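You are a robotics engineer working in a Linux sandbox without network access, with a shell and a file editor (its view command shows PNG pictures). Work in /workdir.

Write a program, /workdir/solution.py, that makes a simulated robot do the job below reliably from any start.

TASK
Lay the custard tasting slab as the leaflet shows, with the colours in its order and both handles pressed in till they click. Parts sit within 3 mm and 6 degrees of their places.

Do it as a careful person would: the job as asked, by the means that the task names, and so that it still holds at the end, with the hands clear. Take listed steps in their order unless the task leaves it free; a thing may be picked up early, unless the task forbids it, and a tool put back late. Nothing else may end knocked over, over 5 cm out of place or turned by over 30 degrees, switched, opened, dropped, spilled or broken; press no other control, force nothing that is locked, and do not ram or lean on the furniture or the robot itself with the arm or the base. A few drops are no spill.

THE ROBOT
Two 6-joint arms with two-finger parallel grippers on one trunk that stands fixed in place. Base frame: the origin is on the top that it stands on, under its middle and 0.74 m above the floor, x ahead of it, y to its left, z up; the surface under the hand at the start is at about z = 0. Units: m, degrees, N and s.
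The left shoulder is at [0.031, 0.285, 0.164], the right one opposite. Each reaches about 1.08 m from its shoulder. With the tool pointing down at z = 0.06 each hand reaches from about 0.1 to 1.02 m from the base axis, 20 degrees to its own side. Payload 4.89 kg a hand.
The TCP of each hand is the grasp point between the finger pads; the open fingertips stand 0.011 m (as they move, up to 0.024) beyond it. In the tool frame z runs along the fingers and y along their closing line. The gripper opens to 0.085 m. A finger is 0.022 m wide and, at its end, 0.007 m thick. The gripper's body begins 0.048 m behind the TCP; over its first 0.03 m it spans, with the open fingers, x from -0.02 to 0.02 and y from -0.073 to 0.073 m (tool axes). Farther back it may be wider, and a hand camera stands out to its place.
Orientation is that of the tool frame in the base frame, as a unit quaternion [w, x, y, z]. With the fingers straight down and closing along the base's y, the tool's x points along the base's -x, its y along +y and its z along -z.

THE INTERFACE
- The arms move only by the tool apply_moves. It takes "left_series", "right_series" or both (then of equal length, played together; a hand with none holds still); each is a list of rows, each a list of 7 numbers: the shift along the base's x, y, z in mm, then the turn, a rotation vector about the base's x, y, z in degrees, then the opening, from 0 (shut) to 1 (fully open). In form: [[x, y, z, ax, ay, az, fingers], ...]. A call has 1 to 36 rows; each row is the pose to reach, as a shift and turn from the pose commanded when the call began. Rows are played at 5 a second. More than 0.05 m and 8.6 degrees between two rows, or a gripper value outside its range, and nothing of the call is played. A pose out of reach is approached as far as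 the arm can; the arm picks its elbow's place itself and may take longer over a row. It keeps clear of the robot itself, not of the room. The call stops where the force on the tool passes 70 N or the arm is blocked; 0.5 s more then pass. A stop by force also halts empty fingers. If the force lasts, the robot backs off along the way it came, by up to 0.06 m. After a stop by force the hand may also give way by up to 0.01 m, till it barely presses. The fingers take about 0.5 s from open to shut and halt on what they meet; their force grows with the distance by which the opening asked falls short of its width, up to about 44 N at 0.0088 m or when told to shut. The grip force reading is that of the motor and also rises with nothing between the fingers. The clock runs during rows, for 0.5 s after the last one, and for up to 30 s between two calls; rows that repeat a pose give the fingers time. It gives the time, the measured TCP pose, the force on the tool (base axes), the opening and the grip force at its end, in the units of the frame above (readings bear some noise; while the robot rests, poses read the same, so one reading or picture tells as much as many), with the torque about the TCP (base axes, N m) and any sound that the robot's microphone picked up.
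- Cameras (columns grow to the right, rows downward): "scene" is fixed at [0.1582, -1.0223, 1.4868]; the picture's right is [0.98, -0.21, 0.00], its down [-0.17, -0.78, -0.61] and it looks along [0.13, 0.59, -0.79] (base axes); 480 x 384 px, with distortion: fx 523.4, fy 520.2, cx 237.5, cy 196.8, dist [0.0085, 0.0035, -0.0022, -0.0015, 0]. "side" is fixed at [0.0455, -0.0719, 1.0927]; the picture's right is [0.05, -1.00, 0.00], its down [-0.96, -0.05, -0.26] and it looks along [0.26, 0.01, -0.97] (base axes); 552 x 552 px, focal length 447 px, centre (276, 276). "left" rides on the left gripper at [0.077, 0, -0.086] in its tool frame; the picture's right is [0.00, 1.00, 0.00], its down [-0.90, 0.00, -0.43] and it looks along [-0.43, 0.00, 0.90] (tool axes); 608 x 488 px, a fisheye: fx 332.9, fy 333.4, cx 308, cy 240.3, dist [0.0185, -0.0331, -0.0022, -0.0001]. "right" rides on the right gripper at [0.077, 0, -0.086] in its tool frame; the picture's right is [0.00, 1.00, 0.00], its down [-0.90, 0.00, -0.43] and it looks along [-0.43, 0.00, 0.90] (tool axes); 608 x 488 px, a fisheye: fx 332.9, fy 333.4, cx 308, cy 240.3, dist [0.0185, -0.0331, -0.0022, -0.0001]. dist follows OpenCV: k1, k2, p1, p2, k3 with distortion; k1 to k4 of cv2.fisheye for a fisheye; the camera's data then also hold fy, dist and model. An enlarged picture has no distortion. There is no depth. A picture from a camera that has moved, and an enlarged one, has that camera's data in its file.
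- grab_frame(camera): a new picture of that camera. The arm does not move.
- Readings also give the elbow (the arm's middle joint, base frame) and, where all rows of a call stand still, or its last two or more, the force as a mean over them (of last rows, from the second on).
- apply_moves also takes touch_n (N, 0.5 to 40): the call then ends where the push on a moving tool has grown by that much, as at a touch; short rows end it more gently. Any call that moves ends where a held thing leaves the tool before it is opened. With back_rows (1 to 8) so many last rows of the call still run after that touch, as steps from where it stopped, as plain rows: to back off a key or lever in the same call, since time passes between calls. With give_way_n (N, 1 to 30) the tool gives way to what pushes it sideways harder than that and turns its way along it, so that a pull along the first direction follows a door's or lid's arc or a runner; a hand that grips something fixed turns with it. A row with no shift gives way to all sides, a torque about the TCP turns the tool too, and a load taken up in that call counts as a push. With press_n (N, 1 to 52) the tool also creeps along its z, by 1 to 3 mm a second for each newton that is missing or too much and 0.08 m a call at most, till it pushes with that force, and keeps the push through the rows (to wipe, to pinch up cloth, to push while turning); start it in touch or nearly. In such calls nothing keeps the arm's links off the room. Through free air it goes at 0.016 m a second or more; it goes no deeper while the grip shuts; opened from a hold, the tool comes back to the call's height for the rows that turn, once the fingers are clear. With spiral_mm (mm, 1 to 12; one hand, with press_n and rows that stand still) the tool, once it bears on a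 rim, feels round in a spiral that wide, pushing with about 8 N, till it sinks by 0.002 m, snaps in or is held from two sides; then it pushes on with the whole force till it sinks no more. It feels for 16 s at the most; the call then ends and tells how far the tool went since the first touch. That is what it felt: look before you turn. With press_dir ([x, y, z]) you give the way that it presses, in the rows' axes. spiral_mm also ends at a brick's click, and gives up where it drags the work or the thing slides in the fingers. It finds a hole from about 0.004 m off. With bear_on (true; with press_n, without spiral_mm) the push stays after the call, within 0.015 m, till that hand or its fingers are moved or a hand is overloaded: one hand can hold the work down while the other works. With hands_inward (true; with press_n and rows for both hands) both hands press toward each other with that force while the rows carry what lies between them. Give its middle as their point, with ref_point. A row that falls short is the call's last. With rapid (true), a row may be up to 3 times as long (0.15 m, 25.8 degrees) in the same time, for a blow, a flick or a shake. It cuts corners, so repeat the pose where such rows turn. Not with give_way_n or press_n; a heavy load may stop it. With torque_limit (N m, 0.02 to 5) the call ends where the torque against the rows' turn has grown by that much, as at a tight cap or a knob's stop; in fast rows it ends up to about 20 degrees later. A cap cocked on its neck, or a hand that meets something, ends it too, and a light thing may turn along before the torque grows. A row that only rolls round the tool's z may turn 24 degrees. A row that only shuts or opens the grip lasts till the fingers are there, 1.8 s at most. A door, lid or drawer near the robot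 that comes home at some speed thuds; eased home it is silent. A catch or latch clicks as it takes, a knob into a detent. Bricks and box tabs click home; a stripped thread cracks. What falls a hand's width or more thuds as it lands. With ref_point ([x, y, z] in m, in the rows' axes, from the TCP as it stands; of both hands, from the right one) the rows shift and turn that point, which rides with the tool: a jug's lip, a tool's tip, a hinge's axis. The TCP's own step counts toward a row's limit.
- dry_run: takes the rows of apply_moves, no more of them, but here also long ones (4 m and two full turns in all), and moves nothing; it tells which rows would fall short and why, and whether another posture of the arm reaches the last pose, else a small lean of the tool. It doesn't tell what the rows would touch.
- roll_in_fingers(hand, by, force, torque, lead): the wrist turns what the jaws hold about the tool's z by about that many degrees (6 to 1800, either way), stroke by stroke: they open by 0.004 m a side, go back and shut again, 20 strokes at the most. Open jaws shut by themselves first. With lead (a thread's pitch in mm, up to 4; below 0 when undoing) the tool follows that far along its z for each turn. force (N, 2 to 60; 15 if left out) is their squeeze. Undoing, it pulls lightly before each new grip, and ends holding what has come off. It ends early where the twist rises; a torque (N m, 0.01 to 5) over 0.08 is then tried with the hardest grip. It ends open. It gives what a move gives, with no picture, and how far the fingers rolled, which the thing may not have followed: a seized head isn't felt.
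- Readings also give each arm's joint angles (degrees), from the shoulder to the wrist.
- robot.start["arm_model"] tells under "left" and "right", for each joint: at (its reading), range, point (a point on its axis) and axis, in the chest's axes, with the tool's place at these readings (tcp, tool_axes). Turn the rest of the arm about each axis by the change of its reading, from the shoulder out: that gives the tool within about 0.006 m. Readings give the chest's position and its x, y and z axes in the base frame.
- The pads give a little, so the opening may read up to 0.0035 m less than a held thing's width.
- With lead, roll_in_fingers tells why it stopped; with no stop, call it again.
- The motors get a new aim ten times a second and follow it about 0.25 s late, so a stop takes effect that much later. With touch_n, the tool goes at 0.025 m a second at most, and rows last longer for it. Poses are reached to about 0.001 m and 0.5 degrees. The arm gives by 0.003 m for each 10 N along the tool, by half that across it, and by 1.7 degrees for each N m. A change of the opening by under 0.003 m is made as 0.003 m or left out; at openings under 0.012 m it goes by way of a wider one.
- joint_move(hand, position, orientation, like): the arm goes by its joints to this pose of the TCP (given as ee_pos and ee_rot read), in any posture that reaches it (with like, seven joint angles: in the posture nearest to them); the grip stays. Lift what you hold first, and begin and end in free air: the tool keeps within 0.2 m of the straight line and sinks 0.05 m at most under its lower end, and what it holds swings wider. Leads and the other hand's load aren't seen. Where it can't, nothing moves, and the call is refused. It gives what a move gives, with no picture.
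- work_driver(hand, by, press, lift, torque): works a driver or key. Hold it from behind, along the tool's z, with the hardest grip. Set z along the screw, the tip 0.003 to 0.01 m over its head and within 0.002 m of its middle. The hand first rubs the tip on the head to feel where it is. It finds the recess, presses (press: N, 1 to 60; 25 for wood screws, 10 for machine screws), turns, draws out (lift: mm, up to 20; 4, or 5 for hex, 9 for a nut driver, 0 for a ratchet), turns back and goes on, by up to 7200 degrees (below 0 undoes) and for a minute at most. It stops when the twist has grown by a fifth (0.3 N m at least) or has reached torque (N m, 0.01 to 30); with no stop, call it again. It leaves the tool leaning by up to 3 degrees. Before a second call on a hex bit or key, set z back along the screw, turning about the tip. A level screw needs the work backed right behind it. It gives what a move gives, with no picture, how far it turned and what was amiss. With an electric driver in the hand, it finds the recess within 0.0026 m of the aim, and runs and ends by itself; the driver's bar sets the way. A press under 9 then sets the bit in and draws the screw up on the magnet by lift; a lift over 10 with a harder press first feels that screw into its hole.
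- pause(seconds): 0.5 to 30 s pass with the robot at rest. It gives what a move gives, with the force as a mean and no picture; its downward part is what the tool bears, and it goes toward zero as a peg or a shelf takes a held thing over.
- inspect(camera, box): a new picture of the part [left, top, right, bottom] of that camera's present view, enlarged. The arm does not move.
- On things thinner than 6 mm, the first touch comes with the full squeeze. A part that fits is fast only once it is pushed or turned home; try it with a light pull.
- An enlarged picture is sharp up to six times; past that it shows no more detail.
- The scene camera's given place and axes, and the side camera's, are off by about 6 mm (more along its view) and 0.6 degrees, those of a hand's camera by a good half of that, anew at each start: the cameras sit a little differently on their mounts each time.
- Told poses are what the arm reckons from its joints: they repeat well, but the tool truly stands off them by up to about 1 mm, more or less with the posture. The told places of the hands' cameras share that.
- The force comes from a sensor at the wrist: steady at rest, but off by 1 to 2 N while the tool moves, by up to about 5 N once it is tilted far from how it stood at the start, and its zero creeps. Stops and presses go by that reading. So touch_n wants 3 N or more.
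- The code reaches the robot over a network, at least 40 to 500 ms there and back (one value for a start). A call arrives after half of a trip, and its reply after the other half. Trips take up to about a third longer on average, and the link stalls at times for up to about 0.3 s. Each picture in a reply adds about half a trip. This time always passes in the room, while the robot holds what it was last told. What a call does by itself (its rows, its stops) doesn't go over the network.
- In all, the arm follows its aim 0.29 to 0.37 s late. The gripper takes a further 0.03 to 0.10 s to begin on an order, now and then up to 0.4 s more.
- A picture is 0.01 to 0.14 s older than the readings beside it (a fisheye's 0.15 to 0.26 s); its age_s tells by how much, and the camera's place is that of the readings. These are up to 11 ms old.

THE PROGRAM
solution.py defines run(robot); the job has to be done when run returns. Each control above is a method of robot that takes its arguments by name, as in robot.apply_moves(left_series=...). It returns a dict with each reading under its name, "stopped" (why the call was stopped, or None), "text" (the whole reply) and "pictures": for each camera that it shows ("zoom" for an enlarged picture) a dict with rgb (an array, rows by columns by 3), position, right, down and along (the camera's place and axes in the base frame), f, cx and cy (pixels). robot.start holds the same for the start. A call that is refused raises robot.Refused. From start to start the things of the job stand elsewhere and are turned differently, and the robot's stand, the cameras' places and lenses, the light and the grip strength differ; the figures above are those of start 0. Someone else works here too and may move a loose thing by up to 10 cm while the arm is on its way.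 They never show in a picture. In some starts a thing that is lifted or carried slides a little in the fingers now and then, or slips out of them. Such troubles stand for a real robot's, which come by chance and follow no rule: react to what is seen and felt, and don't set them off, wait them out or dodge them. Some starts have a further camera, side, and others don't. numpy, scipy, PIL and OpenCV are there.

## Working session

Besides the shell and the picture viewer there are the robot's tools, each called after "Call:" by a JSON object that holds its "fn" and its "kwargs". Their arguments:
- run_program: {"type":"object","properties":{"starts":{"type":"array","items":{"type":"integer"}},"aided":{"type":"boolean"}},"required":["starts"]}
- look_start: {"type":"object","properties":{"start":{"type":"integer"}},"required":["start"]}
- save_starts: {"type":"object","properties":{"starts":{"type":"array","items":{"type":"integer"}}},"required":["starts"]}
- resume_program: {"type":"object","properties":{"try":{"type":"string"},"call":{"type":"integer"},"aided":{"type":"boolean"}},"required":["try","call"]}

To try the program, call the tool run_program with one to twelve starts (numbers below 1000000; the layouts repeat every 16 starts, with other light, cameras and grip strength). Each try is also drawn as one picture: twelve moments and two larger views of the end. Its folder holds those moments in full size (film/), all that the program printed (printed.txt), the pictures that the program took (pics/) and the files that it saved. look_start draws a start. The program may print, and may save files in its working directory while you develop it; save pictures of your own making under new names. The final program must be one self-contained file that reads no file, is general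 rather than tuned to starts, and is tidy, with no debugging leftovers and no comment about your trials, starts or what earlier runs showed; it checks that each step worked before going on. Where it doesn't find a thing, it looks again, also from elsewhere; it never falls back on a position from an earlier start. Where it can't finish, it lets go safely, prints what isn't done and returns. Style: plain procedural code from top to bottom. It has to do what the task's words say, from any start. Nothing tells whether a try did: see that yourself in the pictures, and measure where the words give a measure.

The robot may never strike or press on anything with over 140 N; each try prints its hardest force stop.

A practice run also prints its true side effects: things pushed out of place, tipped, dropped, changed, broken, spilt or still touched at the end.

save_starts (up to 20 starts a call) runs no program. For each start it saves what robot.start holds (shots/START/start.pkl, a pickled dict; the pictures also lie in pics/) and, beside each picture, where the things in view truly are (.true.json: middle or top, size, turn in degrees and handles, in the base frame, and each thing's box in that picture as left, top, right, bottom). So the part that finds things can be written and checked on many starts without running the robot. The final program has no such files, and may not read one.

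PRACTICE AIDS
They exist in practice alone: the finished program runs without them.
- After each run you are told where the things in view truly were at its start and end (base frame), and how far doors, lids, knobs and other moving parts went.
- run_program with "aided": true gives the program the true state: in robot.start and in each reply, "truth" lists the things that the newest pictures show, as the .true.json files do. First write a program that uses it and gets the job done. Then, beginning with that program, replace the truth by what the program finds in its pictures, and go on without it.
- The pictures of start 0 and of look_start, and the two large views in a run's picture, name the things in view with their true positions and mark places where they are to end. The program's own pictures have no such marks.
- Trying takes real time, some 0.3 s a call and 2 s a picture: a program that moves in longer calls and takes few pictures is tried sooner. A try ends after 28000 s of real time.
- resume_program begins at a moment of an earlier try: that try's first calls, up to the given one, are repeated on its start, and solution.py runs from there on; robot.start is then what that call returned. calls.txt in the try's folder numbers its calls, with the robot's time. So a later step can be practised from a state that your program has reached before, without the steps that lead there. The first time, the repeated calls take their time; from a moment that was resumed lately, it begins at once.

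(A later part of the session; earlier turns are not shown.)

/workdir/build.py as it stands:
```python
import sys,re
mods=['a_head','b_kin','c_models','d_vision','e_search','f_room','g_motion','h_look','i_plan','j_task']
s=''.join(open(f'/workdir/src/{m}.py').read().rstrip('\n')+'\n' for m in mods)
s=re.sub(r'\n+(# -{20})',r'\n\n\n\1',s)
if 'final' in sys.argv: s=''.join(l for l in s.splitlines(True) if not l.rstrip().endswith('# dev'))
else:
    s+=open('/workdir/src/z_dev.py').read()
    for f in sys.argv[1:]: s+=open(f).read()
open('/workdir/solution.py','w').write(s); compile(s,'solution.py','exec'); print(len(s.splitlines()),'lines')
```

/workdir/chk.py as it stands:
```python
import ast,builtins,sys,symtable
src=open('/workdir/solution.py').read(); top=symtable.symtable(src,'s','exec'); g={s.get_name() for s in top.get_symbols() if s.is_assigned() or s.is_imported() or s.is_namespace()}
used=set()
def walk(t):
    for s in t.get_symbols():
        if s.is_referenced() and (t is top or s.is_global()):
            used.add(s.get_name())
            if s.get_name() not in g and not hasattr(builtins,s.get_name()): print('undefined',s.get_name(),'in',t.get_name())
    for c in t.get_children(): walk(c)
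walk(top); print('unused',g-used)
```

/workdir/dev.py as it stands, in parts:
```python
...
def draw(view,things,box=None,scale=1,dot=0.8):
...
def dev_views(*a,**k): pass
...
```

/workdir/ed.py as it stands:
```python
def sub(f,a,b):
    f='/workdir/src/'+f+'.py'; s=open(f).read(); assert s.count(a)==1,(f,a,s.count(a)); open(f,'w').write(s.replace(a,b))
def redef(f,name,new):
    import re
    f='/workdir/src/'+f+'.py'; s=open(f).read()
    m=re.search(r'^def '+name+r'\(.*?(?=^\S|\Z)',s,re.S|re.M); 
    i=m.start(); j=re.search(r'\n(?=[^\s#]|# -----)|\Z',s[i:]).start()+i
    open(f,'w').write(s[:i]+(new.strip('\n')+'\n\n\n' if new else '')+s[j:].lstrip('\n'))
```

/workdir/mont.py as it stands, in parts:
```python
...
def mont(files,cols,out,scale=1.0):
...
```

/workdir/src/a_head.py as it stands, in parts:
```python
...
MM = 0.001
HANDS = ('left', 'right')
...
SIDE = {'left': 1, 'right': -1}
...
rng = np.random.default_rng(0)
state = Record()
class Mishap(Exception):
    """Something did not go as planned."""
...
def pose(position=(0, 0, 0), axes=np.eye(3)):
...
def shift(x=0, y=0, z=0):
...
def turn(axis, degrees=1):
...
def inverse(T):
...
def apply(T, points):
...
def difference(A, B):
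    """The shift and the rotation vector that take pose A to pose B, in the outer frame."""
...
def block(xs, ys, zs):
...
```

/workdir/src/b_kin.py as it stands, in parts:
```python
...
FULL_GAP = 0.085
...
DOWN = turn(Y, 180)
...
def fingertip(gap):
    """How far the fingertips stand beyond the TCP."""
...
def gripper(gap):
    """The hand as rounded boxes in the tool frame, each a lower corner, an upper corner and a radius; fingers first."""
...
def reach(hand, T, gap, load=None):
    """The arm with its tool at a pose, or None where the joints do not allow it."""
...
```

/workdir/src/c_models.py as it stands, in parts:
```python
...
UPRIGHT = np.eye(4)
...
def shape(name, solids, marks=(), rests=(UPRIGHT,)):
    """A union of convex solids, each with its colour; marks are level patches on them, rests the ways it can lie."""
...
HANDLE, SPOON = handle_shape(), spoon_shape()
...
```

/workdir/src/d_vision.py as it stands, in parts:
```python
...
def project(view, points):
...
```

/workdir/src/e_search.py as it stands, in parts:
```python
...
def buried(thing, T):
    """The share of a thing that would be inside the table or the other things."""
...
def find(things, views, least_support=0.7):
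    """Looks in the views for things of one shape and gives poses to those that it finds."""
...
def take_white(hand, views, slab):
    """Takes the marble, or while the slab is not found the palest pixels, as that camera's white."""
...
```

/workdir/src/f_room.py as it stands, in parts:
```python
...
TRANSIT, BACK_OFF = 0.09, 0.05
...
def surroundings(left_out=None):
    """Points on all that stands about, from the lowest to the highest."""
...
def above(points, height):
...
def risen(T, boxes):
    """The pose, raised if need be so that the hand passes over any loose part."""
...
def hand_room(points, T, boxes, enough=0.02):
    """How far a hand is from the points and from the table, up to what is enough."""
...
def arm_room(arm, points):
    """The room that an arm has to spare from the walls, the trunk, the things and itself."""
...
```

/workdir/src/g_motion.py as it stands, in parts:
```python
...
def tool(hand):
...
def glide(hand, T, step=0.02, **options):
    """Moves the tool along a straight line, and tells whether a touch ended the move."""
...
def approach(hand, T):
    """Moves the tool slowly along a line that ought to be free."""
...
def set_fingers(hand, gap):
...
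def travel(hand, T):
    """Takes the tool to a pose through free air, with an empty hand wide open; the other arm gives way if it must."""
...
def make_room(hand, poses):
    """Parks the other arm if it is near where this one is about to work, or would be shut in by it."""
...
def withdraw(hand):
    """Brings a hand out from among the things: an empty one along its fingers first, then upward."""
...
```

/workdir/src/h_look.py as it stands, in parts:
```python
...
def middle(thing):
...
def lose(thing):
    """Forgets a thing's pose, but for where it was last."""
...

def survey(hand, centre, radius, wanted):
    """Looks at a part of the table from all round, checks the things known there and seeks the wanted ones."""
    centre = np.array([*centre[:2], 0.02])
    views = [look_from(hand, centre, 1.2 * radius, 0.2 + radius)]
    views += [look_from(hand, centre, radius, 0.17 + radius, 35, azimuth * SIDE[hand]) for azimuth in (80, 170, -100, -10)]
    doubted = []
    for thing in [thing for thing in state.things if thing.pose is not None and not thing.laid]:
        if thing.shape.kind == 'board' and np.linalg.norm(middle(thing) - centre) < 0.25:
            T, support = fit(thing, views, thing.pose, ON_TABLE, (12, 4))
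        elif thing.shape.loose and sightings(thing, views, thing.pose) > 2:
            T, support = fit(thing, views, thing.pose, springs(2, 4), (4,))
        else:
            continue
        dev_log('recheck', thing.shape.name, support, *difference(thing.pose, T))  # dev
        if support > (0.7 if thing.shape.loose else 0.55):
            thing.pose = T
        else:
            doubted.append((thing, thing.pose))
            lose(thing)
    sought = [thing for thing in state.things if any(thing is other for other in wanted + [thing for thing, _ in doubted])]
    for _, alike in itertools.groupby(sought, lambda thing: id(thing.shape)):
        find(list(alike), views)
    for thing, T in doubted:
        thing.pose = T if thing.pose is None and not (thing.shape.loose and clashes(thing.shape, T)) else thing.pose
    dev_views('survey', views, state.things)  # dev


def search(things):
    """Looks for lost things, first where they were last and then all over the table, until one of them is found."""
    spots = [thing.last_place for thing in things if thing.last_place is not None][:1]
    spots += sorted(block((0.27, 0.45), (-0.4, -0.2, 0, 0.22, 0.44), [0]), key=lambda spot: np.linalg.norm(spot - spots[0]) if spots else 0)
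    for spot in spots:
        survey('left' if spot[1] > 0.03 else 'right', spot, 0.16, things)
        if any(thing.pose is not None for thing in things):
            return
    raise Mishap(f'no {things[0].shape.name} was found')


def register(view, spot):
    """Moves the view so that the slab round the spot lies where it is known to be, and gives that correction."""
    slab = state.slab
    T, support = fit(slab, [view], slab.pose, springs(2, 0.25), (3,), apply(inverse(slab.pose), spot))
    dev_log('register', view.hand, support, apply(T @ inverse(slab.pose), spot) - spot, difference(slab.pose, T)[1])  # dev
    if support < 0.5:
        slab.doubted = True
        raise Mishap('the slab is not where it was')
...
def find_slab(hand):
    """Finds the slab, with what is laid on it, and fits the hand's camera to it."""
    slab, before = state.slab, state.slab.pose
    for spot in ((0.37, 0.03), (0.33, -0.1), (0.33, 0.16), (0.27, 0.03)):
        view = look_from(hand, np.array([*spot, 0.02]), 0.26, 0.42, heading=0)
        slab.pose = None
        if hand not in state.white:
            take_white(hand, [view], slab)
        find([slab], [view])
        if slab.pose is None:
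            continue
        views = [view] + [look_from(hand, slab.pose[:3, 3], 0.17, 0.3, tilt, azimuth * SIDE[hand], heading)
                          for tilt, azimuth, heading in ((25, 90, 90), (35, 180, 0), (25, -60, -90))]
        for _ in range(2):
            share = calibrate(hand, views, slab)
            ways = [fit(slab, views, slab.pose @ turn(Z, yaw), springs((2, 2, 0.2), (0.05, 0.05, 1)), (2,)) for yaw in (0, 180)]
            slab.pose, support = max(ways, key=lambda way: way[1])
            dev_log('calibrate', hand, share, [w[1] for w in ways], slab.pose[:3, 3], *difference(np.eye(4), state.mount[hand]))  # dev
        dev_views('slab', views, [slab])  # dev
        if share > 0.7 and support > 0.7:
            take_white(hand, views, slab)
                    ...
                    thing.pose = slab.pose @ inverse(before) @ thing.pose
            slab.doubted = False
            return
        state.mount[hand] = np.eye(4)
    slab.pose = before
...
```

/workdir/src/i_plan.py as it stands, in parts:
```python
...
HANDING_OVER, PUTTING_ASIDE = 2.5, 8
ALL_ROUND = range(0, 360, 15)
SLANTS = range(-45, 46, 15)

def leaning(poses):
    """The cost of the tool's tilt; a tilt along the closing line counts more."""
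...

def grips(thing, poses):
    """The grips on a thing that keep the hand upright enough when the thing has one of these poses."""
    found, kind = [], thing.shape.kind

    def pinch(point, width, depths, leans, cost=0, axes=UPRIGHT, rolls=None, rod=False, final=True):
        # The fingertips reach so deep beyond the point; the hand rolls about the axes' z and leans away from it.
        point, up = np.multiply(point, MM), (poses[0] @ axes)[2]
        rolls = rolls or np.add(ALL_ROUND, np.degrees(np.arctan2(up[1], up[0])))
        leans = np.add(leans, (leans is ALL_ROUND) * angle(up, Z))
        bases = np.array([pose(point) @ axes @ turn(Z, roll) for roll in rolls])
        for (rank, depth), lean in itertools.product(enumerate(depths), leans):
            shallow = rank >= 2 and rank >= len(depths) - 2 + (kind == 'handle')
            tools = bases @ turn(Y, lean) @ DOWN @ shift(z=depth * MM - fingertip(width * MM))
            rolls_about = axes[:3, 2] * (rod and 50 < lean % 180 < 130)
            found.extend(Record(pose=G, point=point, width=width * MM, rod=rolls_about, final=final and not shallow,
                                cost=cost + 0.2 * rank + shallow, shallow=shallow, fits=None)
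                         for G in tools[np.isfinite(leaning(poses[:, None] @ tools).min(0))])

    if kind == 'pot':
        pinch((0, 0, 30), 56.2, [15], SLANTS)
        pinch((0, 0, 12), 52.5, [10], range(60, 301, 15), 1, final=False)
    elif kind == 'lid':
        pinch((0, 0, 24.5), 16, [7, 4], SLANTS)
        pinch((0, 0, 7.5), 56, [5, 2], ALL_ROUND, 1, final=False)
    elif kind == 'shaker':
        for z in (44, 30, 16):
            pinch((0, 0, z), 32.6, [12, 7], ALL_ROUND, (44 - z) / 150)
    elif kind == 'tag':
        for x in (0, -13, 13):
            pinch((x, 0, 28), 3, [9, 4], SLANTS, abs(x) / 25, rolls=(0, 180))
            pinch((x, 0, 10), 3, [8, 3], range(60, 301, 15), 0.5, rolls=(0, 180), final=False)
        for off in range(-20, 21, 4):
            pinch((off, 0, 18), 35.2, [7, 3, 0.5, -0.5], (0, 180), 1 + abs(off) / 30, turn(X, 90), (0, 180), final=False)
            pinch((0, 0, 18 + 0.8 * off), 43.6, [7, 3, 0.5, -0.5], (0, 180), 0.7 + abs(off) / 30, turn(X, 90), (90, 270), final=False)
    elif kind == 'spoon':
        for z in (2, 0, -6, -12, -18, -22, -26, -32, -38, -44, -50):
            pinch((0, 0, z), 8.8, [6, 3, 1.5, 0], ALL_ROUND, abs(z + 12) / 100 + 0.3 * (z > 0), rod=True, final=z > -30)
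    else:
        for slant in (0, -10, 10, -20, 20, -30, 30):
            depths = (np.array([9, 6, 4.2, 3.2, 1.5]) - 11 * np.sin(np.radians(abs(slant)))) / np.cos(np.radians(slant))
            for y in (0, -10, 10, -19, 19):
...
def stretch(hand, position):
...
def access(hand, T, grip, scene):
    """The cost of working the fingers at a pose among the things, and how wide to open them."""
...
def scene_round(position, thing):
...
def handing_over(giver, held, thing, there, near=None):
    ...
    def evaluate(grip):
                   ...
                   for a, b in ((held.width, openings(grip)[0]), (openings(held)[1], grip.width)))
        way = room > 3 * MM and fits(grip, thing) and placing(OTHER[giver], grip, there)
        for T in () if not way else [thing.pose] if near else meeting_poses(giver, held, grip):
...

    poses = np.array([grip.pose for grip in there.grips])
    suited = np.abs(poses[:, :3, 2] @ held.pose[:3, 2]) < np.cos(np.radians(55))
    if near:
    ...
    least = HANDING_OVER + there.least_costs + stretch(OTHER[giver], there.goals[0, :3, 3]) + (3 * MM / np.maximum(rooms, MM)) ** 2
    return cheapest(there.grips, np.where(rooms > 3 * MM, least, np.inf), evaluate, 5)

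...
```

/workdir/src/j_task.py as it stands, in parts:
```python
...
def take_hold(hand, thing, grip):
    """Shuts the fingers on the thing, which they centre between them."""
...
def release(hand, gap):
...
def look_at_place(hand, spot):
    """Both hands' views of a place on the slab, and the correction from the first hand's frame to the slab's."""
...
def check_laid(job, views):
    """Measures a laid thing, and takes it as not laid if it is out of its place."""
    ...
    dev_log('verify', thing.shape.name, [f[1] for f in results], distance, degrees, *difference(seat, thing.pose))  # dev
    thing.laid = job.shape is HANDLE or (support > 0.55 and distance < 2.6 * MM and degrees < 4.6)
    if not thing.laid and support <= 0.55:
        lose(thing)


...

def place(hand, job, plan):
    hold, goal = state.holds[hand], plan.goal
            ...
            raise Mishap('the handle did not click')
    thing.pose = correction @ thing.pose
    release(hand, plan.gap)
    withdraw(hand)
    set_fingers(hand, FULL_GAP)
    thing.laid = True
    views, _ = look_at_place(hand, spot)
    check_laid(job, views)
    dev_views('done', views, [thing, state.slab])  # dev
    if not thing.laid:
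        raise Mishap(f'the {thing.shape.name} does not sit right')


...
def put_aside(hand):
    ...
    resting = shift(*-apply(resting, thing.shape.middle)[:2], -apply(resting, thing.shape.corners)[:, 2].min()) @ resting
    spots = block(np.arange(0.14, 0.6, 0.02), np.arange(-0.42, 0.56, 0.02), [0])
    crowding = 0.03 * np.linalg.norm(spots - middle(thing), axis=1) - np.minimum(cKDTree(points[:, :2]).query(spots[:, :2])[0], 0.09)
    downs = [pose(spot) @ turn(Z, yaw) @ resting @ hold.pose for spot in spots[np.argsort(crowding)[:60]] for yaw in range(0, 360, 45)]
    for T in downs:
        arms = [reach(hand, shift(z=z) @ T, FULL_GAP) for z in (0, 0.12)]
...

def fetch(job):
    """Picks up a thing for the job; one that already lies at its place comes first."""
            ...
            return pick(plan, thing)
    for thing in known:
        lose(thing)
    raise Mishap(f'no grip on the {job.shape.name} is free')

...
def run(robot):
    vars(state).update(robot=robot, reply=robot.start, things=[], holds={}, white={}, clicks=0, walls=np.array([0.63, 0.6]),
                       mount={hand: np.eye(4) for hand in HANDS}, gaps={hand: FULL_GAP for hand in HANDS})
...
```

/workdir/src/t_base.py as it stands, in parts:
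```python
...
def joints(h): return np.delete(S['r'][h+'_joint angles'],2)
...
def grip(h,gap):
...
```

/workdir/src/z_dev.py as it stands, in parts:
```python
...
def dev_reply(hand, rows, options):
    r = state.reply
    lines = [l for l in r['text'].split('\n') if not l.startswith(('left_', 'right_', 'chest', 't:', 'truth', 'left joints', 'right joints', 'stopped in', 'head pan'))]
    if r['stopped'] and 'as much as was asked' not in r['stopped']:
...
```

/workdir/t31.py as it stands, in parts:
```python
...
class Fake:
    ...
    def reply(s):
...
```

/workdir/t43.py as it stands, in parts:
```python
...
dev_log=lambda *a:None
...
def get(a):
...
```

```bash
cd /workdir && export OMP_NUM_THREADS=1 OPENBLAS_NUM_THREADS=1; cat > p7.py <<'EOF'
from ed import *
redef('i_plan','grips','''
def grips(thing, poses):
    """The grips on a thing that keep the hand upright enough when the thing has one of these poses."""
    found, kind = [], thing.shape.kind

    def pinch(point, width, depths, leans, cost=0, axes=UPRIGHT, rolls=None, rod=False, final=True, shallow=False):
        # The fingertips reach so deep beyond the point; the hand rolls about the axes' z and leans away from it.
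        # A shallow grip is deepened by touch; one that is not final cannot set the thing in its place.
        point, up = np.multiply(point, MM), (poses[0] @ axes)[2]
        leanings = np.array([turn(Y, lean) @ DOWN for lean in leans])
        for roll in rolls or np.add(ALL_ROUND, np.degrees(np.arctan2(up[1], up[0]))):
            base = pose(point) @ axes @ turn(Z, roll)
            if leans is ALL_ROUND:
                base = base @ turn(Y, np.degrees(np.arctan2(*(poses[0] @ base)[2, [0, 2]])))
            tools = base @ leanings
            for G, (rank, depth) in itertools.product(tools[np.isfinite(leaning(poses[:, None] @ tools).min(0))], enumerate(depths)):
                found.append(Record(pose=G @ shift(z=depth * MM - fingertip(width * MM)), point=point, width=width * MM,
                                    rod=axes[:3, 2] * (rod and abs(G[:3, 2] @ axes[:3, 2]) < 0.64), final=final and not shallow,
                                    cost=cost + 0.2 * rank + 1.4 * shallow, shallow=shallow, fits=None))

    if kind == 'pot':
        pinch((0, 0, 30), 56.2, [15], SLANTS)
        pinch((0, 0, 12), 52.5, [10], range(60, 301, 15), 1, final=False)
    elif kind == 'lid':
        pinch((0, 0, 24.5), 16, [7, 4], SLANTS)
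        pinch((0, 0, 24.5), 16, [7, 4], (-90, -75, -60, 60, 75, 90), 0.5, final=False)
        pinch((0, 0, 7.5), 56, [5, 2], ALL_ROUND, 1, final=False)
    elif kind == 'shaker':
        for z in (44, 30, 16):
            pinch((0, 0, z), 32.6, [12, 7], ALL_ROUND, (44 - z) / 150)
    elif kind == 'tag':
        for x in (0, -13, 13):
            pinch((x, 0, 28), 3, [9, 4], SLANTS, abs(x) / 25, rolls=(0, 180))
            pinch((x, 0, 10), 3, [8, 3], range(60, 301, 15), 0.5, rolls=(0, 180), final=False)
        for off, (depths, shallow) in itertools.product(range(-20, 21, 4), (([7, 3], False), ([0.5, -0.5], True))):
            for point, width, rolls in (((off, 0, 18), 35.2, (0, 180)), ((0, 0, 18 + 0.8 * off), 43.6, (90, 270))):
                pinch(point, width, depths, (0, 180), 1 + abs(off) / 30, turn(X, 90), rolls, final=False, shallow=shallow)
    elif kind == 'spoon':
        for z in (2, 0, -6, -12, -18, -22, -26, -32, -38, -44, -50):
            pinch((0, 0, z), 8.8, [6, 3], ALL_ROUND, abs(z + 12) / 100 + 0.3 * (z > 0), rod=True, final=z > -30)
            pinch((0, 0, z), 8.8, [1.5, 0], ALL_ROUND, abs(z + 12) / 100, rolls=None, rod=True, shallow=True)
    else:
        for slant in (0, -10, 10, -20, 20, -30, 30):
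            depths = (np.array([9, 6, 4.2, 3.2]) - 11 * np.sin(np.radians(abs(slant)))) / np.cos(np.radians(slant))
            for y in (0, -10, 10, -19, 19):
                pinch((0, y, 0), 9, depths, (90 + slant, 270 + slant), abs(y) / 60, turn(X, 90), rod=True, final=abs(y) <= 10)
            for y in (-40, 40):
                pinch((0, y, -20), 9, depths, (90 + slant, 270 + slant), 1, rod=True, final=False)
        for y in (-40, 40):
            pinch((0, y, -34), 13.2, [8, 4], ALL_ROUND, 2, final=False)
    return found
''')
sub('i_plan',"rolls=None, rod=True, shallow=True","rod=True, shallow=True")
EOF
python p7.py; python t43.py | grep -v "^start"; cat t20.py
```

```text
65:77:spoon grips 3608 fit 3578 shut room 136 access 186 plan ('right', np.float64(4.0), array([  0.,   0., -50.]), 25, 0) 1s
65:88:spoon grips 3608 fit 3596 shut room 4 access 0 plan None 12s
71:201:spoon grips 3608 fit 3396 shut room 943 access 1015 plan ('right', np.float64(4.0), array([0., 0., 0.]), 25, 33) 1s
73:184:spoon grips 3608 fit 3606 shut room 58 access 68 plan ('right', np.float64(9.7), array([0., 0., 0.]), 25, 0) 8s
76:91:spoon grips 3608 fit 3578 shut room 58 access 21 plan ('right', np.float64(9.5), array([ 0.,  0., -6.]), 14, 0) 6s
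67:228:spoon grips 3608 fit 3604 shut room 0 access 0 plan None 9s
71:193:spoon grips 3608 fit 3576 shut room 116 access 222 plan ('right', np.float64(4.3), array([  0.,   0., -38.]), 25, 0) 2s
67:13:handle grips 2648 fit 1750 shut room 713 access 1113 plan ('left', np.float64(7.8), array([  0.,  40., -34.]), 29, 15) 2s
71:111:handle grips 2648 fit 1712 shut room 881 access 1112 plan ('right', np.float64(6.2), array([ 0., 10.,  0.]), 17, 28) 2s
67:150:yellow_tag grips 96 fit 96 shut room 0 access 0 plan None 0s
69:50:brown_tag grips 176 fit 176 shut room 32 access 48 plan ('right', np.float64(8.0), array([-12.,   0.,  18.]), 40, 4) 1s
71:151:brown_tag grips 176 fit 176 shut room 4 access 4 plan ('right', np.float64(8.5), array([-20.,   0.,  18.]), 40, 2) 1s
73:167:green_tag grips 176 fit 176 shut room 28 access 40 plan ('right', np.float64(6.5), array([0., 0., 5.]), 60, 5) 1s
74:63:green_tag grips 108 fit 108 shut room 59 access 72 plan ('right', np.float64(4.5), array([13.,  0., 10.]), 19, 15) 0s
64:30:lid:.368,.2,.045 grips 460 fit 384 shut room 31 access 43 plan ('left', np.float64(10.1), array([0., 0., 8.]), 72, 32) 2s
66:48:lid:.445,.055,.037 grips 208 fit 186 shut room 78 access 138 plan ('left', np.float64(4.6), array([0., 0., 8.]), 72, 0) 0s
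67:53:lid:.609,.426,.015 grips 284 fit 264 shut room 132 access 39 plan ('left', np.float64(5.1), array([0., 0., 8.]), 72, 15) 0s
73:36:lid:.532,.158,.025 grips 284 fit 232 shut room 27 access 46 plan ('left', np.float64(2.3), array([ 0.,  0., 24.]), 32, 23) 0s
68:31:lid:.335,.13,.065 grips 864 fit 708 shut room 402 access 698 plan ('left', np.float64(0.7), array([ 0.,  0., 24.]), 32, 1) 0s
from t9 import *
import dev
def jobs():
    J=[Record(shape=HANDLE,place=shift(x*MM,0,.036),yaws=(0,180)) for x in HANDLE_XS]
    J+=[Record(shape=POTS[c],place=shift(x*MM,POT_Y*MM,-.008),yaws=ALL_ROUND) for c,x in zip(FLAVOURS,POT_XS)]
    J+=[Record(shape=LID,place=shift(x*MM,POT_Y*MM,.022),yaws=ALL_ROUND) for x in POT_XS]
    J+=[Record(shape=TAGS[c],place=shift(x*MM,SLOT_Y*MM,-.009),yaws=(0,180)) for c,x in zip(FLAVOURS,POT_XS)]
    J+=[Record(shape=SHAKER,place=shift(0,BACK_Y*MM,-.009),yaws=ALL_ROUND)]
    J+=[Record(shape=SPOON,place=shift(x*MM,BACK_Y*MM,.039),yaws=(0,)) for x in SPOON_XS]
    return J
def world(s):
    V=restore(s); state.slab=Record(shape=SLAB,pose=cal[s,'left'][1]); lf=Record(shape=LEAFLET,pose=None); find_leaflet(lf,V[12])
    state.things+=[state.slab,lf]+[Record(shape=POST,pose=shift(.06,y)) for y in (.42,-.42)]
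    state.walls=np.array([table_edge(V[13:17],np.array([(.45,y,0) for y in np.linspace(.3,.58,12)]),X)-.04,table_edge(V[13:17],np.array([(x,.45,0) for x in np.linspace(.2,.55,12)]),Y)])
    for t in state.things: t.laid=False
def desc(T): return 't%02d r%02d'%(angle(T[:3,2],-Z),abs(90-angle(T[:3,1],Z)))
if __name__=='__main__':
  for s in [int(a) for a in sys.argv[1:]] or STARTS:
    world(s); print('start',s,state.walls.round(3)); out=[]
    for job in jobs():
        C=[t for t in state.things if t.shape is job.shape and not t.laid and t.pose is not None]
        if not C: continue
        t=min(C,key=lambda t:np.linalg.norm(middle(t)-seats(job)[0,:3,3])); t0=time.time(); p=plan_pick(t,job)
        if p is None: print('  NONE',t.shape.name,middle(t).round(3),'%.1fs'%(time.time()-t0))
        else:
            sc=destination(t,job); d=placing(p.hand,p.grip,sc)
            txt='%s %s %.1f %s g%d %s'%(t.shape.name,p.hand[0],p.cost,(p.grip.point*1e3).round()[1:],round((p.gap-p.grip.width)*1e3),desc(t.pose@p.grip.pose))
            if d: txt+=' > %s %.1f'%(desc(d.goal@p.grip.pose),d.cost)
            if not d or d.cost>3:
                h=handing_over(p.hand,p.grip,t,sc)
                txt+=' HO %s %s'%((h.grip.point*1e3).round()[1:],desc(seats(job)[0]@h.grip.pose)) if h else ' noHO'
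            if p.cost>1.6 or time.time()-t0>3: print('  ',txt,'%.1fs'%(time.time()-t0),flush=True)
        t.pose=seats(job)[0]; t.laid=True
```

```bash
cd /workdir && export OMP_NUM_THREADS=1 OPENBLAS_NUM_THREADS=1; cat > p8.py <<'EOF'
from ed import *
sub('i_plan',"""            pinch((0, 0, z), 8.8, [1.5, 0], ALL_ROUND, abs(z + 12) / 100, rod=True, shallow=True)
""","""        for z in np.arange(-52, 3, 1.5):
            pinch((0, 0, z), 8.8, [1.5, 0], PLUMB, abs(z + 12) / 100, rod=True, shallow=True)
""")
sub('i_plan',"if leans is ALL_ROUND:","if leans in (ALL_ROUND, PLUMB):")
sub('i_plan',"ALL_ROUND = range(0, 360, 15)\nSLANTS = range(-45, 46, 15)","ALL_ROUND, SLANTS, PLUMB = range(0, 360, 15), range(-45, 46, 15), (0,)")
sub('i_plan',"range(-20, 21, 4)","range(-20, 21, 2)")
EOF
python p8.py; python t43.py 65:77:spoon 65:88:spoon 73:184:spoon 76:91:spoon 67:228:spoon 69:50:brown_tag 71:151:brown_tag | grep -v "^start"; python t30.py 330 5 014_start67:228:.08:0.382,-0.128,0.004
```

```text
65:77:spoon grips 2544 fit 2528 shut room 202 access 312 plan ('right', np.float64(4.0), array([  0.,   0., -50.]), 25, 0) 1s
65:88:spoon grips 2544 fit 2536 shut room 12 access 0 plan None 9s
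73:184:spoon grips 2544 fit 2542 shut room 94 access 96 plan ('right', np.float64(9.7), array([0., 0., 0.]), 25, 0) 9s
76:91:spoon grips 2544 fit 2528 shut room 96 access 51 plan ('right', np.float64(9.5), array([ 0.,  0., -6.]), 14, 0) 7s
67:228:spoon grips 2544 fit 2540 shut room 0 access 0 plan None 8s
69:50:brown_tag grips 336 fit 336 shut room 64 access 88 plan ('right', np.float64(8.0), array([-12.,   0.,  18.]), 40, 4) 2s
71:151:brown_tag grips 336 fit 336 shut room 6 access 4 plan ('right', np.float64(8.5), array([-20.,   0.,  18.]), 40, 2) 1s
```

View /workdir/v/m.png

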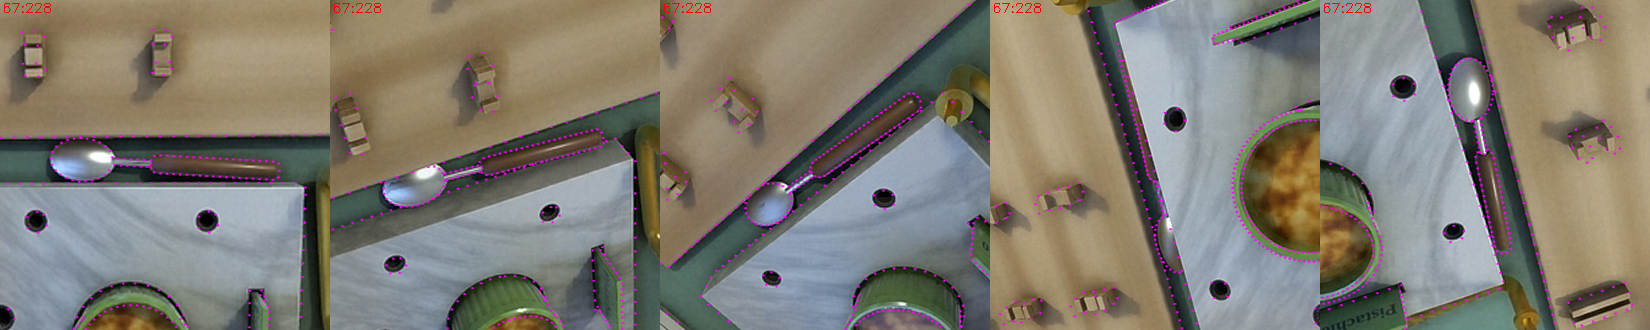

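```bash
cd /workdir && export OMP_NUM_THREADS=1 OPENBLAS_NUM_THREADS=1; cat > p9.py <<'EOF'
from ed import *
open('src/i_plan.py','a').write('''

def drag_offsets(thing):
    """Level shifts along which nothing stops the thing and that leave it freer, the best first."""
    skin, sunk = apply(thing.pose, thing.shape.skin[::8]), buried(thing, thing.pose)
    fence = cKDTree(above(surroundings(thing), skin[:, 2].min() + 4 * MM)[:, :2])

    def freedom(offset):
        return np.minimum(fence.query((skin + offset)[:, :2])[0], 0.03).mean() - 0.03 * np.linalg.norm(offset)

    def is_open(offset):
        return buried(thing, pose(offset) @ thing.pose) < sunk + 0.005 and cdist([middle(thing) + offset], TABLE_SPOTS).min() < 0.05

    lines = [np.arange(0.005, 0.18, 0.005)[:, None] * turn(Z, azimuth)[:3, 0] for azimuth in range(0, 360, 5)]
    offsets = [max(itertools.takewhile(is_open, line), key=freedom, default=0 * Z) for line in lines]
    return sorted((offset for offset in offsets if freedom(offset) > freedom(0 * Z) + MM), key=freedom, reverse=True)


def plan_drag(thing):
    """A hand, a pose for its shut fingertips on top of the thing, and a shift that drags the thing to a freer spot."""
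    skin, points = apply(thing.pose, thing.shape.skin), surroundings(thing)
    presses = []
    for point in skin[rng.integers(len(skin), size=300)] + rng.uniform(-4, 4, (300, 3)) * MM:
        T = pose(point * (1, 1, 0)) @ turn(Z, rng.uniform(0, 360))
        top = skin[(np.abs(apply(inverse(T), skin)[:, :2]) < (11 * MM, 7 * MM)).all(1), 2].max()
        presses.append(T @ shift(z=top + fingertip(0)) @ DOWN)
    presses.sort(key=lambda T: np.linalg.norm((T[:3, 3] - middle(thing))[:2]))
    presses = [T for T in presses if hand_room(points, T, gripper(0)) > MM]
    hands = sorted(HANDS, key=lambda hand: stretch(hand, middle(thing)))
    for offset, hand, T in itertools.product(drag_offsets(thing), hands, presses):
        arms = (reach(hand, pose(share * offset + lift * Z) @ T, 0) for lift in (0, TRANSIT) for share in np.linspace(1, 0, 12))
        if all(arm and hand_room(points, arm.pose, arm.boxes) > MM and arm_room(arm, points) > 0 and abs(arm.joints[5]) < 140 for arm in arms):
            return Record(hand=hand, pose=T, offset=offset)
    return None
''')
sub('f_room',"TRUNK = ","TABLE_SPOTS = block(np.arange(0.14, 0.6, 0.02), np.arange(-0.42, 0.56, 0.02), [0])\nTRUNK = ")
sub('j_task',"""    spots = block(np.arange(0.14, 0.6, 0.02), np.arange(-0.42, 0.56, 0.02), [0])
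    crowding = 0.03 * np.linalg.norm(spots - middle(thing), axis=1) - np.minimum(cKDTree(points[:, :2]).query(spots[:, :2])[0], 0.09)
    downs = [pose(spot) @ turn(Z, yaw) @ resting @ hold.pose for spot in spots[np.argsort(crowding)[:60]] for yaw in range(0, 360, 45)]
""","""    room = np.minimum(cKDTree(points[:, :2]).query(TABLE_SPOTS[:, :2])[0], 0.09)
    spots = TABLE_SPOTS[np.argsort(0.03 * np.linalg.norm(TABLE_SPOTS - middle(thing), axis=1) - room)[:60]]
    downs = [pose(spot) @ turn(Z, yaw) @ resting @ hold.pose for spot in spots for yaw in range(0, 360, 45)]
""")
sub('j_task',"def fetch(job):",'''def drag(plan, thing):
    """Presses lightly on a thing that no grip can get at, and slides it out."""
    hand, T = plan.hand, plan.pose
    make_room(hand, [T, pose(plan.offset) @ T])
    travel(hand, risen(T, gripper(FULL_GAP)))
    set_fingers(hand, 0)
    approach(hand, shift(z=5 * MM) @ T)
    lose(thing)
    if glide(hand, shift(z=-4 * MM) @ T, 0.002, touch_n=3.5):
        dev_log('drag touch', *difference(T, tool(hand)), state.reply[hand + '_contact_force'])  # dev
        glide(hand, shift(z=-1.2 * MM) @ tool(hand))
        dev_log('drag press', *difference(T, tool(hand)), state.reply[hand + '_contact_force'])  # dev
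        start = tool(hand)
        glide(hand, pose(plan.offset) @ start, 0.005, touch_n=12)
        dev_log('drag end', *difference(start, tool(hand)), state.reply[hand + '_contact_force'], plan.offset)  # dev
        thing.last_place += tool(hand)[:3, 3] - start[:3, 3]
    glide(hand, tool(hand) @ shift(z=-BACK_OFF), 0.012)


def fetch(job):''')
sub('j_task',"""    for thing in known:
        lose(thing)
    raise Mishap(f'no grip""","""    plan = plan_drag(known[0])
    if plan:
        drag(plan, known[0])
    for thing in known:
        lose(thing)
    raise Mishap(f'no grip""")
sub('i_plan',"""            pinch((0, 0, z), 32.6, [12, 7], ALL_ROUND, (44 - z) / 150)
""","""            pinch((0, 0, z), 32.6, [12, 7], ALL_ROUND, (44 - z) / 150)
        pinch((0, 0, 30.6), 61.2, [10, 4], ALL_ROUND, 2, turn(X, 90), (0, 180), final=False)
""")
# hand-over: a little less room is enough once the thing has been measured
sub('i_plan',"way = room > 3 * MM and fits","way = room > enough and fits")
sub('i_plan',"np.where(rooms > 3 * MM, least, np.inf)","np.where(rooms > enough, least, np.inf)")
sub('i_plan',"    poses = np.array([grip.pose for grip in there.grips])\n    suited","    poses, enough = np.array([grip.pose for grip in there.grips]), (1.5 if near else 3) * MM\n    suited")
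# search
redef('h_look','search','''
def search(things):
    """Looks for lost things, first where they were last and then all over the table, until one of them is found."""
    spots = [thing.last_place for thing in things if thing.last_place is not None][:1]
    spots += sorted(block((0.27, 0.45), (-0.4, -0.2, 0, 0.22, 0.44), [0]), key=lambda spot: np.linalg.norm(spot - spots[0]) if spots else 0)
    for least_support, spot in itertools.product((0.78, 0.68), spots):
        for _ in range(2):
            survey('left' if spot[1] > 0.03 else 'right', spot, 0.16, things, rng.uniform(-25, 25), least_support)
            found = [thing for thing in things if thing.pose is not None]
            if not found:
                break
            if np.linalg.norm((middle(found[0]) - spot)[:2]) < 0.1:
                return
            spot = middle(found[0])
            for thing in found:
                lose(thing)
    raise Mishap(f'no {things[0].shape.name} was found')
''')
sub('h_look',"def survey(hand, centre, radius, wanted):","def survey(hand, centre, radius, wanted, spin=0, least_support=0.7):")
sub('h_look',"35, azimuth * SIDE[hand]) for azimuth in (80, 170, -100, -10)]","35, azimuth * SIDE[hand] + spin) for azimuth in (80, 170, -100, -10)]")
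sub('h_look',"find(list(alike), views)","find(list(alike), views, least_support)")
sub('h_look',"""        if hand not in state.white:
            take_white(hand, [view], slab)
""","""        if hand not in state.calibrated:
            take_white(hand, [view], slab)
""")
sub('h_look',"""            slab.doubted = False
""","""            slab.doubted = False
            state.calibrated.add(hand)
""")
sub('j_task',"white={}, clicks=0,","white={}, calibrated=set(), clicks=0,")
sub('j_task',"""    thing.laid = job.shape is HANDLE or (support > 0.55 and distance < 2.6 * MM and degrees < 4.6)
    if not thing.laid and support <= 0.55:
        lose(thing)
""","""    seen = support > (0.6 if job.shape.kind == 'pot' else 0.74)
    thing.laid = job.shape is HANDLE or (seen and distance < 2.6 * MM and degrees < 4.6)
    if not (thing.laid or seen):
        lose(thing)
""")
sub('j_task',"""    thing.pose = correction @ thing.pose
    release(hand, plan.gap)
    withdraw(hand)
    set_fingers(hand, FULL_GAP)
    thing.laid = True
    views, _ = look_at_place(hand, spot)
    check_laid(job, views)
    dev_views('done', views, [thing, state.slab])  # dev
    if not thing.laid:
        raise Mishap(f'the {thing.shape.name} does not sit right')
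""","""    T, thing.pose = tool(hand), correction @ thing.pose
    leave(hand, job, plan.gap, spot)
    if job.shape is SPOON and thing.pose is not None:
        twist = difference(thing.pose, goal)[1][2]
        turned = pose(spot) @ turn(Z, twist) @ pose(-spot) @ T
        if 2.5 < abs(twist) < 20 and access(hand, turned, hold, scene_round(spot, thing)):
            thing.laid, state.gaps[hand] = False, plan.gap
            glide(hand, T @ shift(z=-BACK_OFF))
            approach(hand, T)
            take_hold(hand, thing, hold)
            glide(hand, turned)
            leave(hand, job, plan.gap, spot)
    if not thing.laid:
        raise Mishap(f'the {thing.shape.name} does not sit right')
""")
sub('j_task',"def place(hand, job, plan):",'''def leave(hand, job, gap, spot):
    """Lets go of a thing in its place and checks how it sits."""
    release(hand, gap)
    withdraw(hand)
    set_fingers(hand, FULL_GAP)
    job.thing.laid = True
    views, _ = look_at_place(hand, spot)
    check_laid(job, views)
    dev_views('done', views, [job.thing, state.slab])  # dev


def place(hand, job, plan):
    """Hovers over the place, measures the thing against the slab, sets it in; a spoon is then turned true if need be."""''')
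EOF
python p9.py; grep -h "verify.* pot " runs/014*/log.txt | sed -E 's/.*\((.*)\).*/\1/' | awk '{m=0;for(i=1;i<=NF;i++) if($i>m)m=$i; print m}' | sort -n | head -5 | tr '\n' ' '; cat > t44.py <<'EOF'
exec(open('t43.py').read().split("if __name__")[0])
for a in sys.argv[1:]:
    t,V,job=get(a); t0=time.time(); O=drag_offsets(t); t1=time.time(); p=plan_drag(t)
    print(a,len(O),O[:2],p and (p.hand,apply(inverse(t.pose),p.pose[:3,3]-fingertip(0)*Z).round(4),p.offset),'%.0f %.0f'%(t1-t0,time.time()-t1))
EOF
python t44.py 65:88:spoon 67:228:spoon 76:91:spoon 69:50:brown_tag 71:151:brown_tag 67:150:yellow_tag 67:13:handle
```

```text
0.842 0.858 0.865 0.894 0.897 Traceback (most recent call last):
  File "/workdir/t44.py", line 1, in <module>
    exec(open('t43.py').read().split("if __name__")[0])
    ~~~~^^^^^^^^^^^^^^^^^^^^^^^^^^^^^^^^^^^^^^^^^^^^^^^
  File "<string>", line 1
    exec(open('t40.py').read().split("
                                     ^
SyntaxError: unterminated string literal (detected at line 1)
```

```bash
cd /workdir && export OMP_NUM_THREADS=1 OPENBLAS_NUM_THREADS=1; cat > p10.py <<'EOF'
from ed import *
sub('j_task',"""    seen = support > (0.6 if job.shape.kind == 'pot' else 0.74)
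    thing.laid = job.shape is HANDLE or (seen and distance < 2.6 * MM and degrees < 4.6)
    if not (thing.laid or seen):
""","""    thing.laid = job.shape is HANDLE or (support > 0.74 and distance < 2.6 * MM and degrees < 4.6)
    if not thing.laid and support <= 0.74:
""")
EOF
python p10.py; sed -i '1s/.*/exec(open("t43.py").read().split("\\nif __name__")[0])/' t44.py;  python t44.py 65:88:spoon 67:228:spoon 76:91:spoon 69:50:brown_tag 71:151:brown_tag 67:150:yellow_tag 67:13:handle
```

```text
65:88:spoon 34 [array([-0.05479071, -0.00479357,  0.        ]), array([-0.055,  0.   ,  0.   ])] ('right', array([0.0004, 0.0039, 0.0395]), array([-0.05479071, -0.00479357,  0.        ])) 3 4
67:228:spoon 1 [array([-0.175,  0.   ,  0.   ])] None 0 1
76:91:spoon 32 [array([0.09659258, 0.0258819 , 0.        ]), array([ 0.09420249, -0.06596129,  0.        ])] ('right', array([-0.0011, -0.0048,  0.039 ]), array([0.09659258, 0.0258819 , 0.        ])) 1 3
69:50:brown_tag 29 [array([-0.01267855,  0.02718923,  0.        ]), array([-0.015     ,  0.02598076,  0.        ])] ('right', array([ 0.0006, -0.0022,  0.0174]), array([-0.01267855,  0.02718923,  0.        ])) 3 4
71:151:brown_tag 6 [array([0.  , 0.09, 0.  ]), array([0.00740824, 0.08467655, 0.        ])] ('right', array([0.0002, 0.0018, 0.0176]), array([0.  , 0.09, 0.  ])) 1 2
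67:150:yellow_tag 45 [array([0.04, 0.  , 0.  ]), array([ 0.03984779, -0.00348623,  0.        ])] ('right', array([0.0179, 0.0077, 0.019 ]), array([0.04, 0.  , 0.  ])) 3 3
67:13:handle 32 [array([-0.0204788 ,  0.01433941,  0.        ]), array([-0.02298133,  0.01928363,  0.        ])] ('right', array([ 0.0007,  0.0023, -0.0044]), array([-0.0204788 ,  0.01433941,  0.        ])) 4 4
```

```bash
cd /workdir && export OMP_NUM_THREADS=1 OPENBLAS_NUM_THREADS=1; cat > p11.py <<'EOF'
from ed import *
redef('i_plan','drag_offsets','''
def drag_offsets(thing):
    """Level shifts along which nothing stops the thing and that leave it freer, the best first."""
    form = thing.shape
    core = apply(thing.pose, form.skin - np.clip(form.skin - form.middle, -3 * MM, 3 * MM))[::3]
    points = above(surroundings(thing), apply(thing.pose, form.corners)[:, 2].min() + 3 * MM)
    solids, ground_plan = cKDTree(points), cKDTree(points[:, :2])
    least_room = min(2 * MM, solids.query(core)[0].min() / 2)

    def freedom(offset):
        return np.minimum(ground_plan.query((core + offset)[:, :2])[0], 0.03).mean() - 0.03 * np.linalg.norm(offset)

    def is_open(offset):
        return solids.query(core + offset)[0].min() > least_room and cdist([middle(thing) + offset], TABLE_SPOTS).min() < 0.05

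    lines = [np.arange(0.005, 0.18, 0.005)[:, None] * (state.slab.pose @ turn(Z, azimuth))[:3, 0] for azimuth in range(0, 360, 3)]
    offsets = [max(itertools.takewhile(is_open, line), key=freedom, default=0 * Z) for line in lines]
    return sorted((offset for offset in offsets if freedom(offset) > freedom(0 * Z) + MM), key=freedom, reverse=True)
''')
EOF
python p11.py; cat >> t44.py <<'EOF'
    if p:
        im=draw(V[0],[t],(middle(t),.15,400),dot=.6); P=t.pose; t.pose=pose(p.offset)@P; V[0].rgb=V[0].rgb.copy()
        for u in project(V[0],apply(t.pose,t.shape.skin[::3])): cv2.circle(V[0].rgb,(int(u[0]),int(u[1])),0,(0,255,255))
        for u in project(V[0],apply(p.pose,block((-.011,.011),(-.007,.007),[fingertip(0)]))): cv2.circle(V[0].rgb,(int(u[0]),int(u[1])),2,(255,0,0),-1)
        t.pose=P; ims.append(draw(V[0],[t],(middle(t),.15,400),dot=.6))
mont(ims,4,'v/m.png')
EOF
sed -i '2i ims=[]' t44.py; python t44.py 65:88:spoon 67:228:spoon 76:91:spoon 69:50:brown_tag 71:151:brown_tag 67:150:yellow_tag 67:13:handle 71:193:spoon
```

```text
65:88:spoon 4 [array([-0.02462828, -0.12764574,  0.00011751]), array([-0.01929206, -0.13866434,  0.00013033])] ('right', array([-0.0108,  0.0001,  0.0455]), array([-0.02462828, -0.12764574,  0.00011751])) 0 2
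67:228:spoon 1 [array([-0.17499997,  0.00008418,  0.00005903])] None 0 1
76:91:spoon 13 [array([ 0.09452424, -0.07392674, -0.00006822]), array([ 0.09429758, -0.08205463, -0.00006669])] ('right', array([-0.0068, -0.0036,  0.0388]), array([ 0.09452424, -0.07392674, -0.00006822])) 0 2
69:50:brown_tag 62 [array([-0.00814415,  0.02363622,  0.00004167]), array([-0.00937002,  0.0231776 ,  0.00004178])] ('right', array([ 0.0006, -0.0022,  0.0174]), array([-0.00814415,  0.02363622,  0.00004167])) 2 2
71:151:brown_tag 4 [array([ 0.00785735,  0.0796132 , -0.00002207]), array([ 0.01126239,  0.07414957, -0.00001787])] ('right', array([0.0002, 0.0018, 0.0176]), array([ 0.00785735,  0.0796132 , -0.00002207])) 0 1
67:150:yellow_tag 62 [array([ 0.03863205, -0.01037134, -0.00000855]), array([ 0.0391219 , -0.00833529, -0.0000096 ])] ('right', array([0.0179, 0.0077, 0.019 ]), array([ 0.03863205, -0.01037134, -0.00000855])) 1 1
67:13:handle 55 [array([-0.02021836,  0.01470436,  0.00000046]), array([-0.02096021,  0.01362606,  0.00000118])] ('right', array([ 0.0007,  0.0023, -0.0044]), array([-0.02021836,  0.01470436,  0.00000046])) 1 2
71:193:spoon 11 [array([-0.00344995, -0.07492061,  0.00002346]), array([ 0.00047581, -0.07499849,  0.00002616])] ('right', array([ 0.003 , -0.0035, -0.0014]), array([-0.00344995, -0.07492061,  0.00002346])) 0 1
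```

View /workdir/v/m.png

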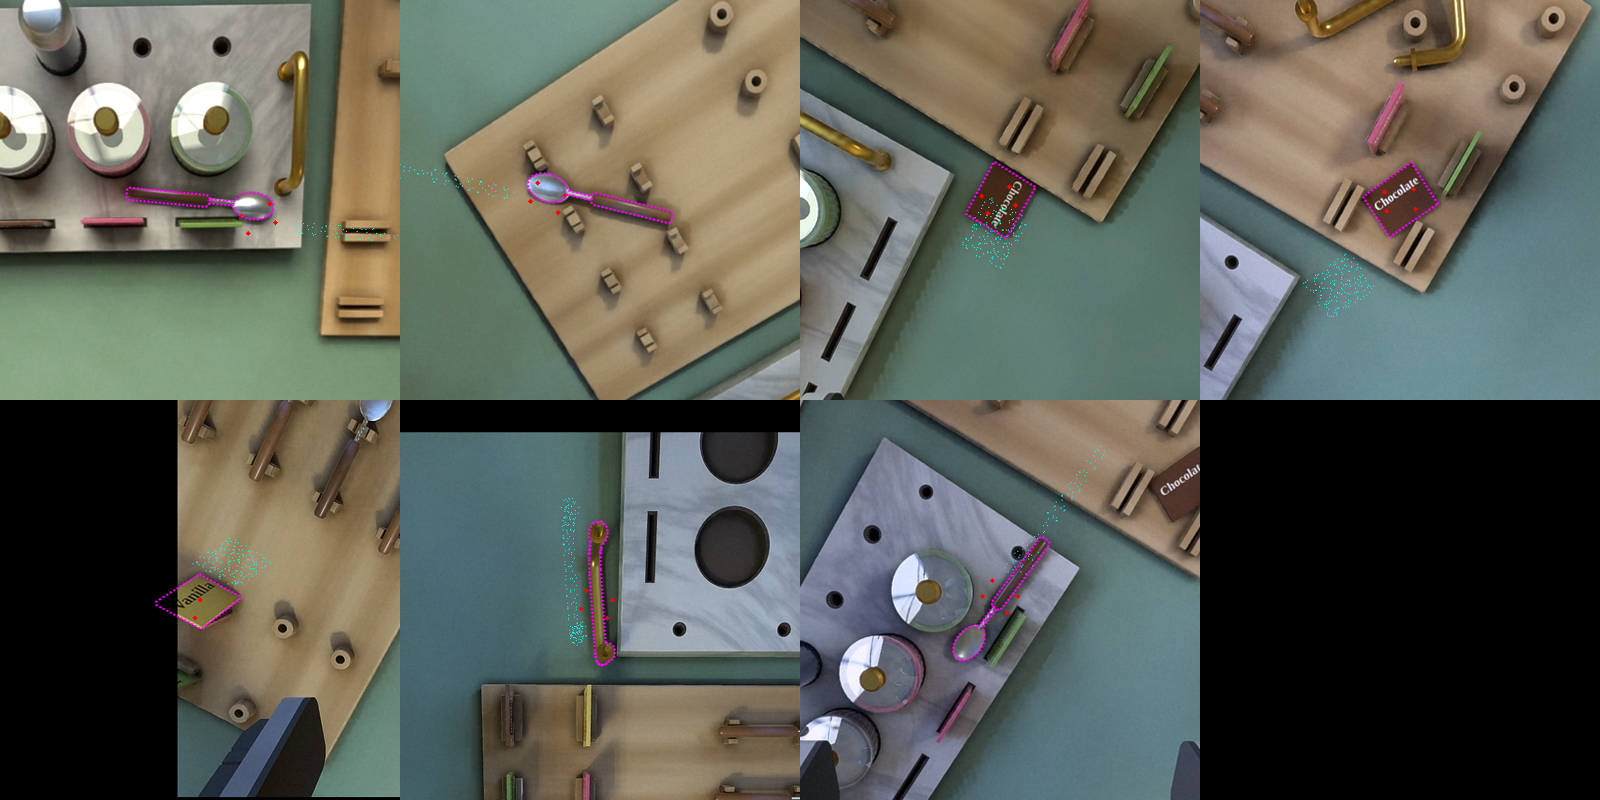

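```bash
cd /workdir && cat > src/x_drag.py <<'EOF'


# practice only: tags and spoons alone, each dragged once after its drop
_CHANCE = dict(tag=1, spoon=1)
_list_jobs, _plan_pick = list_jobs, plan_pick


def list_jobs(order):
    jobs = _list_jobs(order)
    return jobs[10:13] + jobs[15:]


def plan_pick(thing, job):
    if thing.last_place is not None and not getattr(thing, 'dragged', False):
        thing.dragged = True
        return None
    return _plan_pick(thing, job)
EOF
sed -i "s/l.startswith(('left_',/l.startswith(('stops so far', 'left_',/" src/z_dev.py; python build.py src/x_drop.py src/x_drag.py && python chk.py; python - <<'EOF'
import ast;ast.parse(open('/workdir/solution.py').read())
EOF
```

```text
1946 lines
unused {'run'}
```

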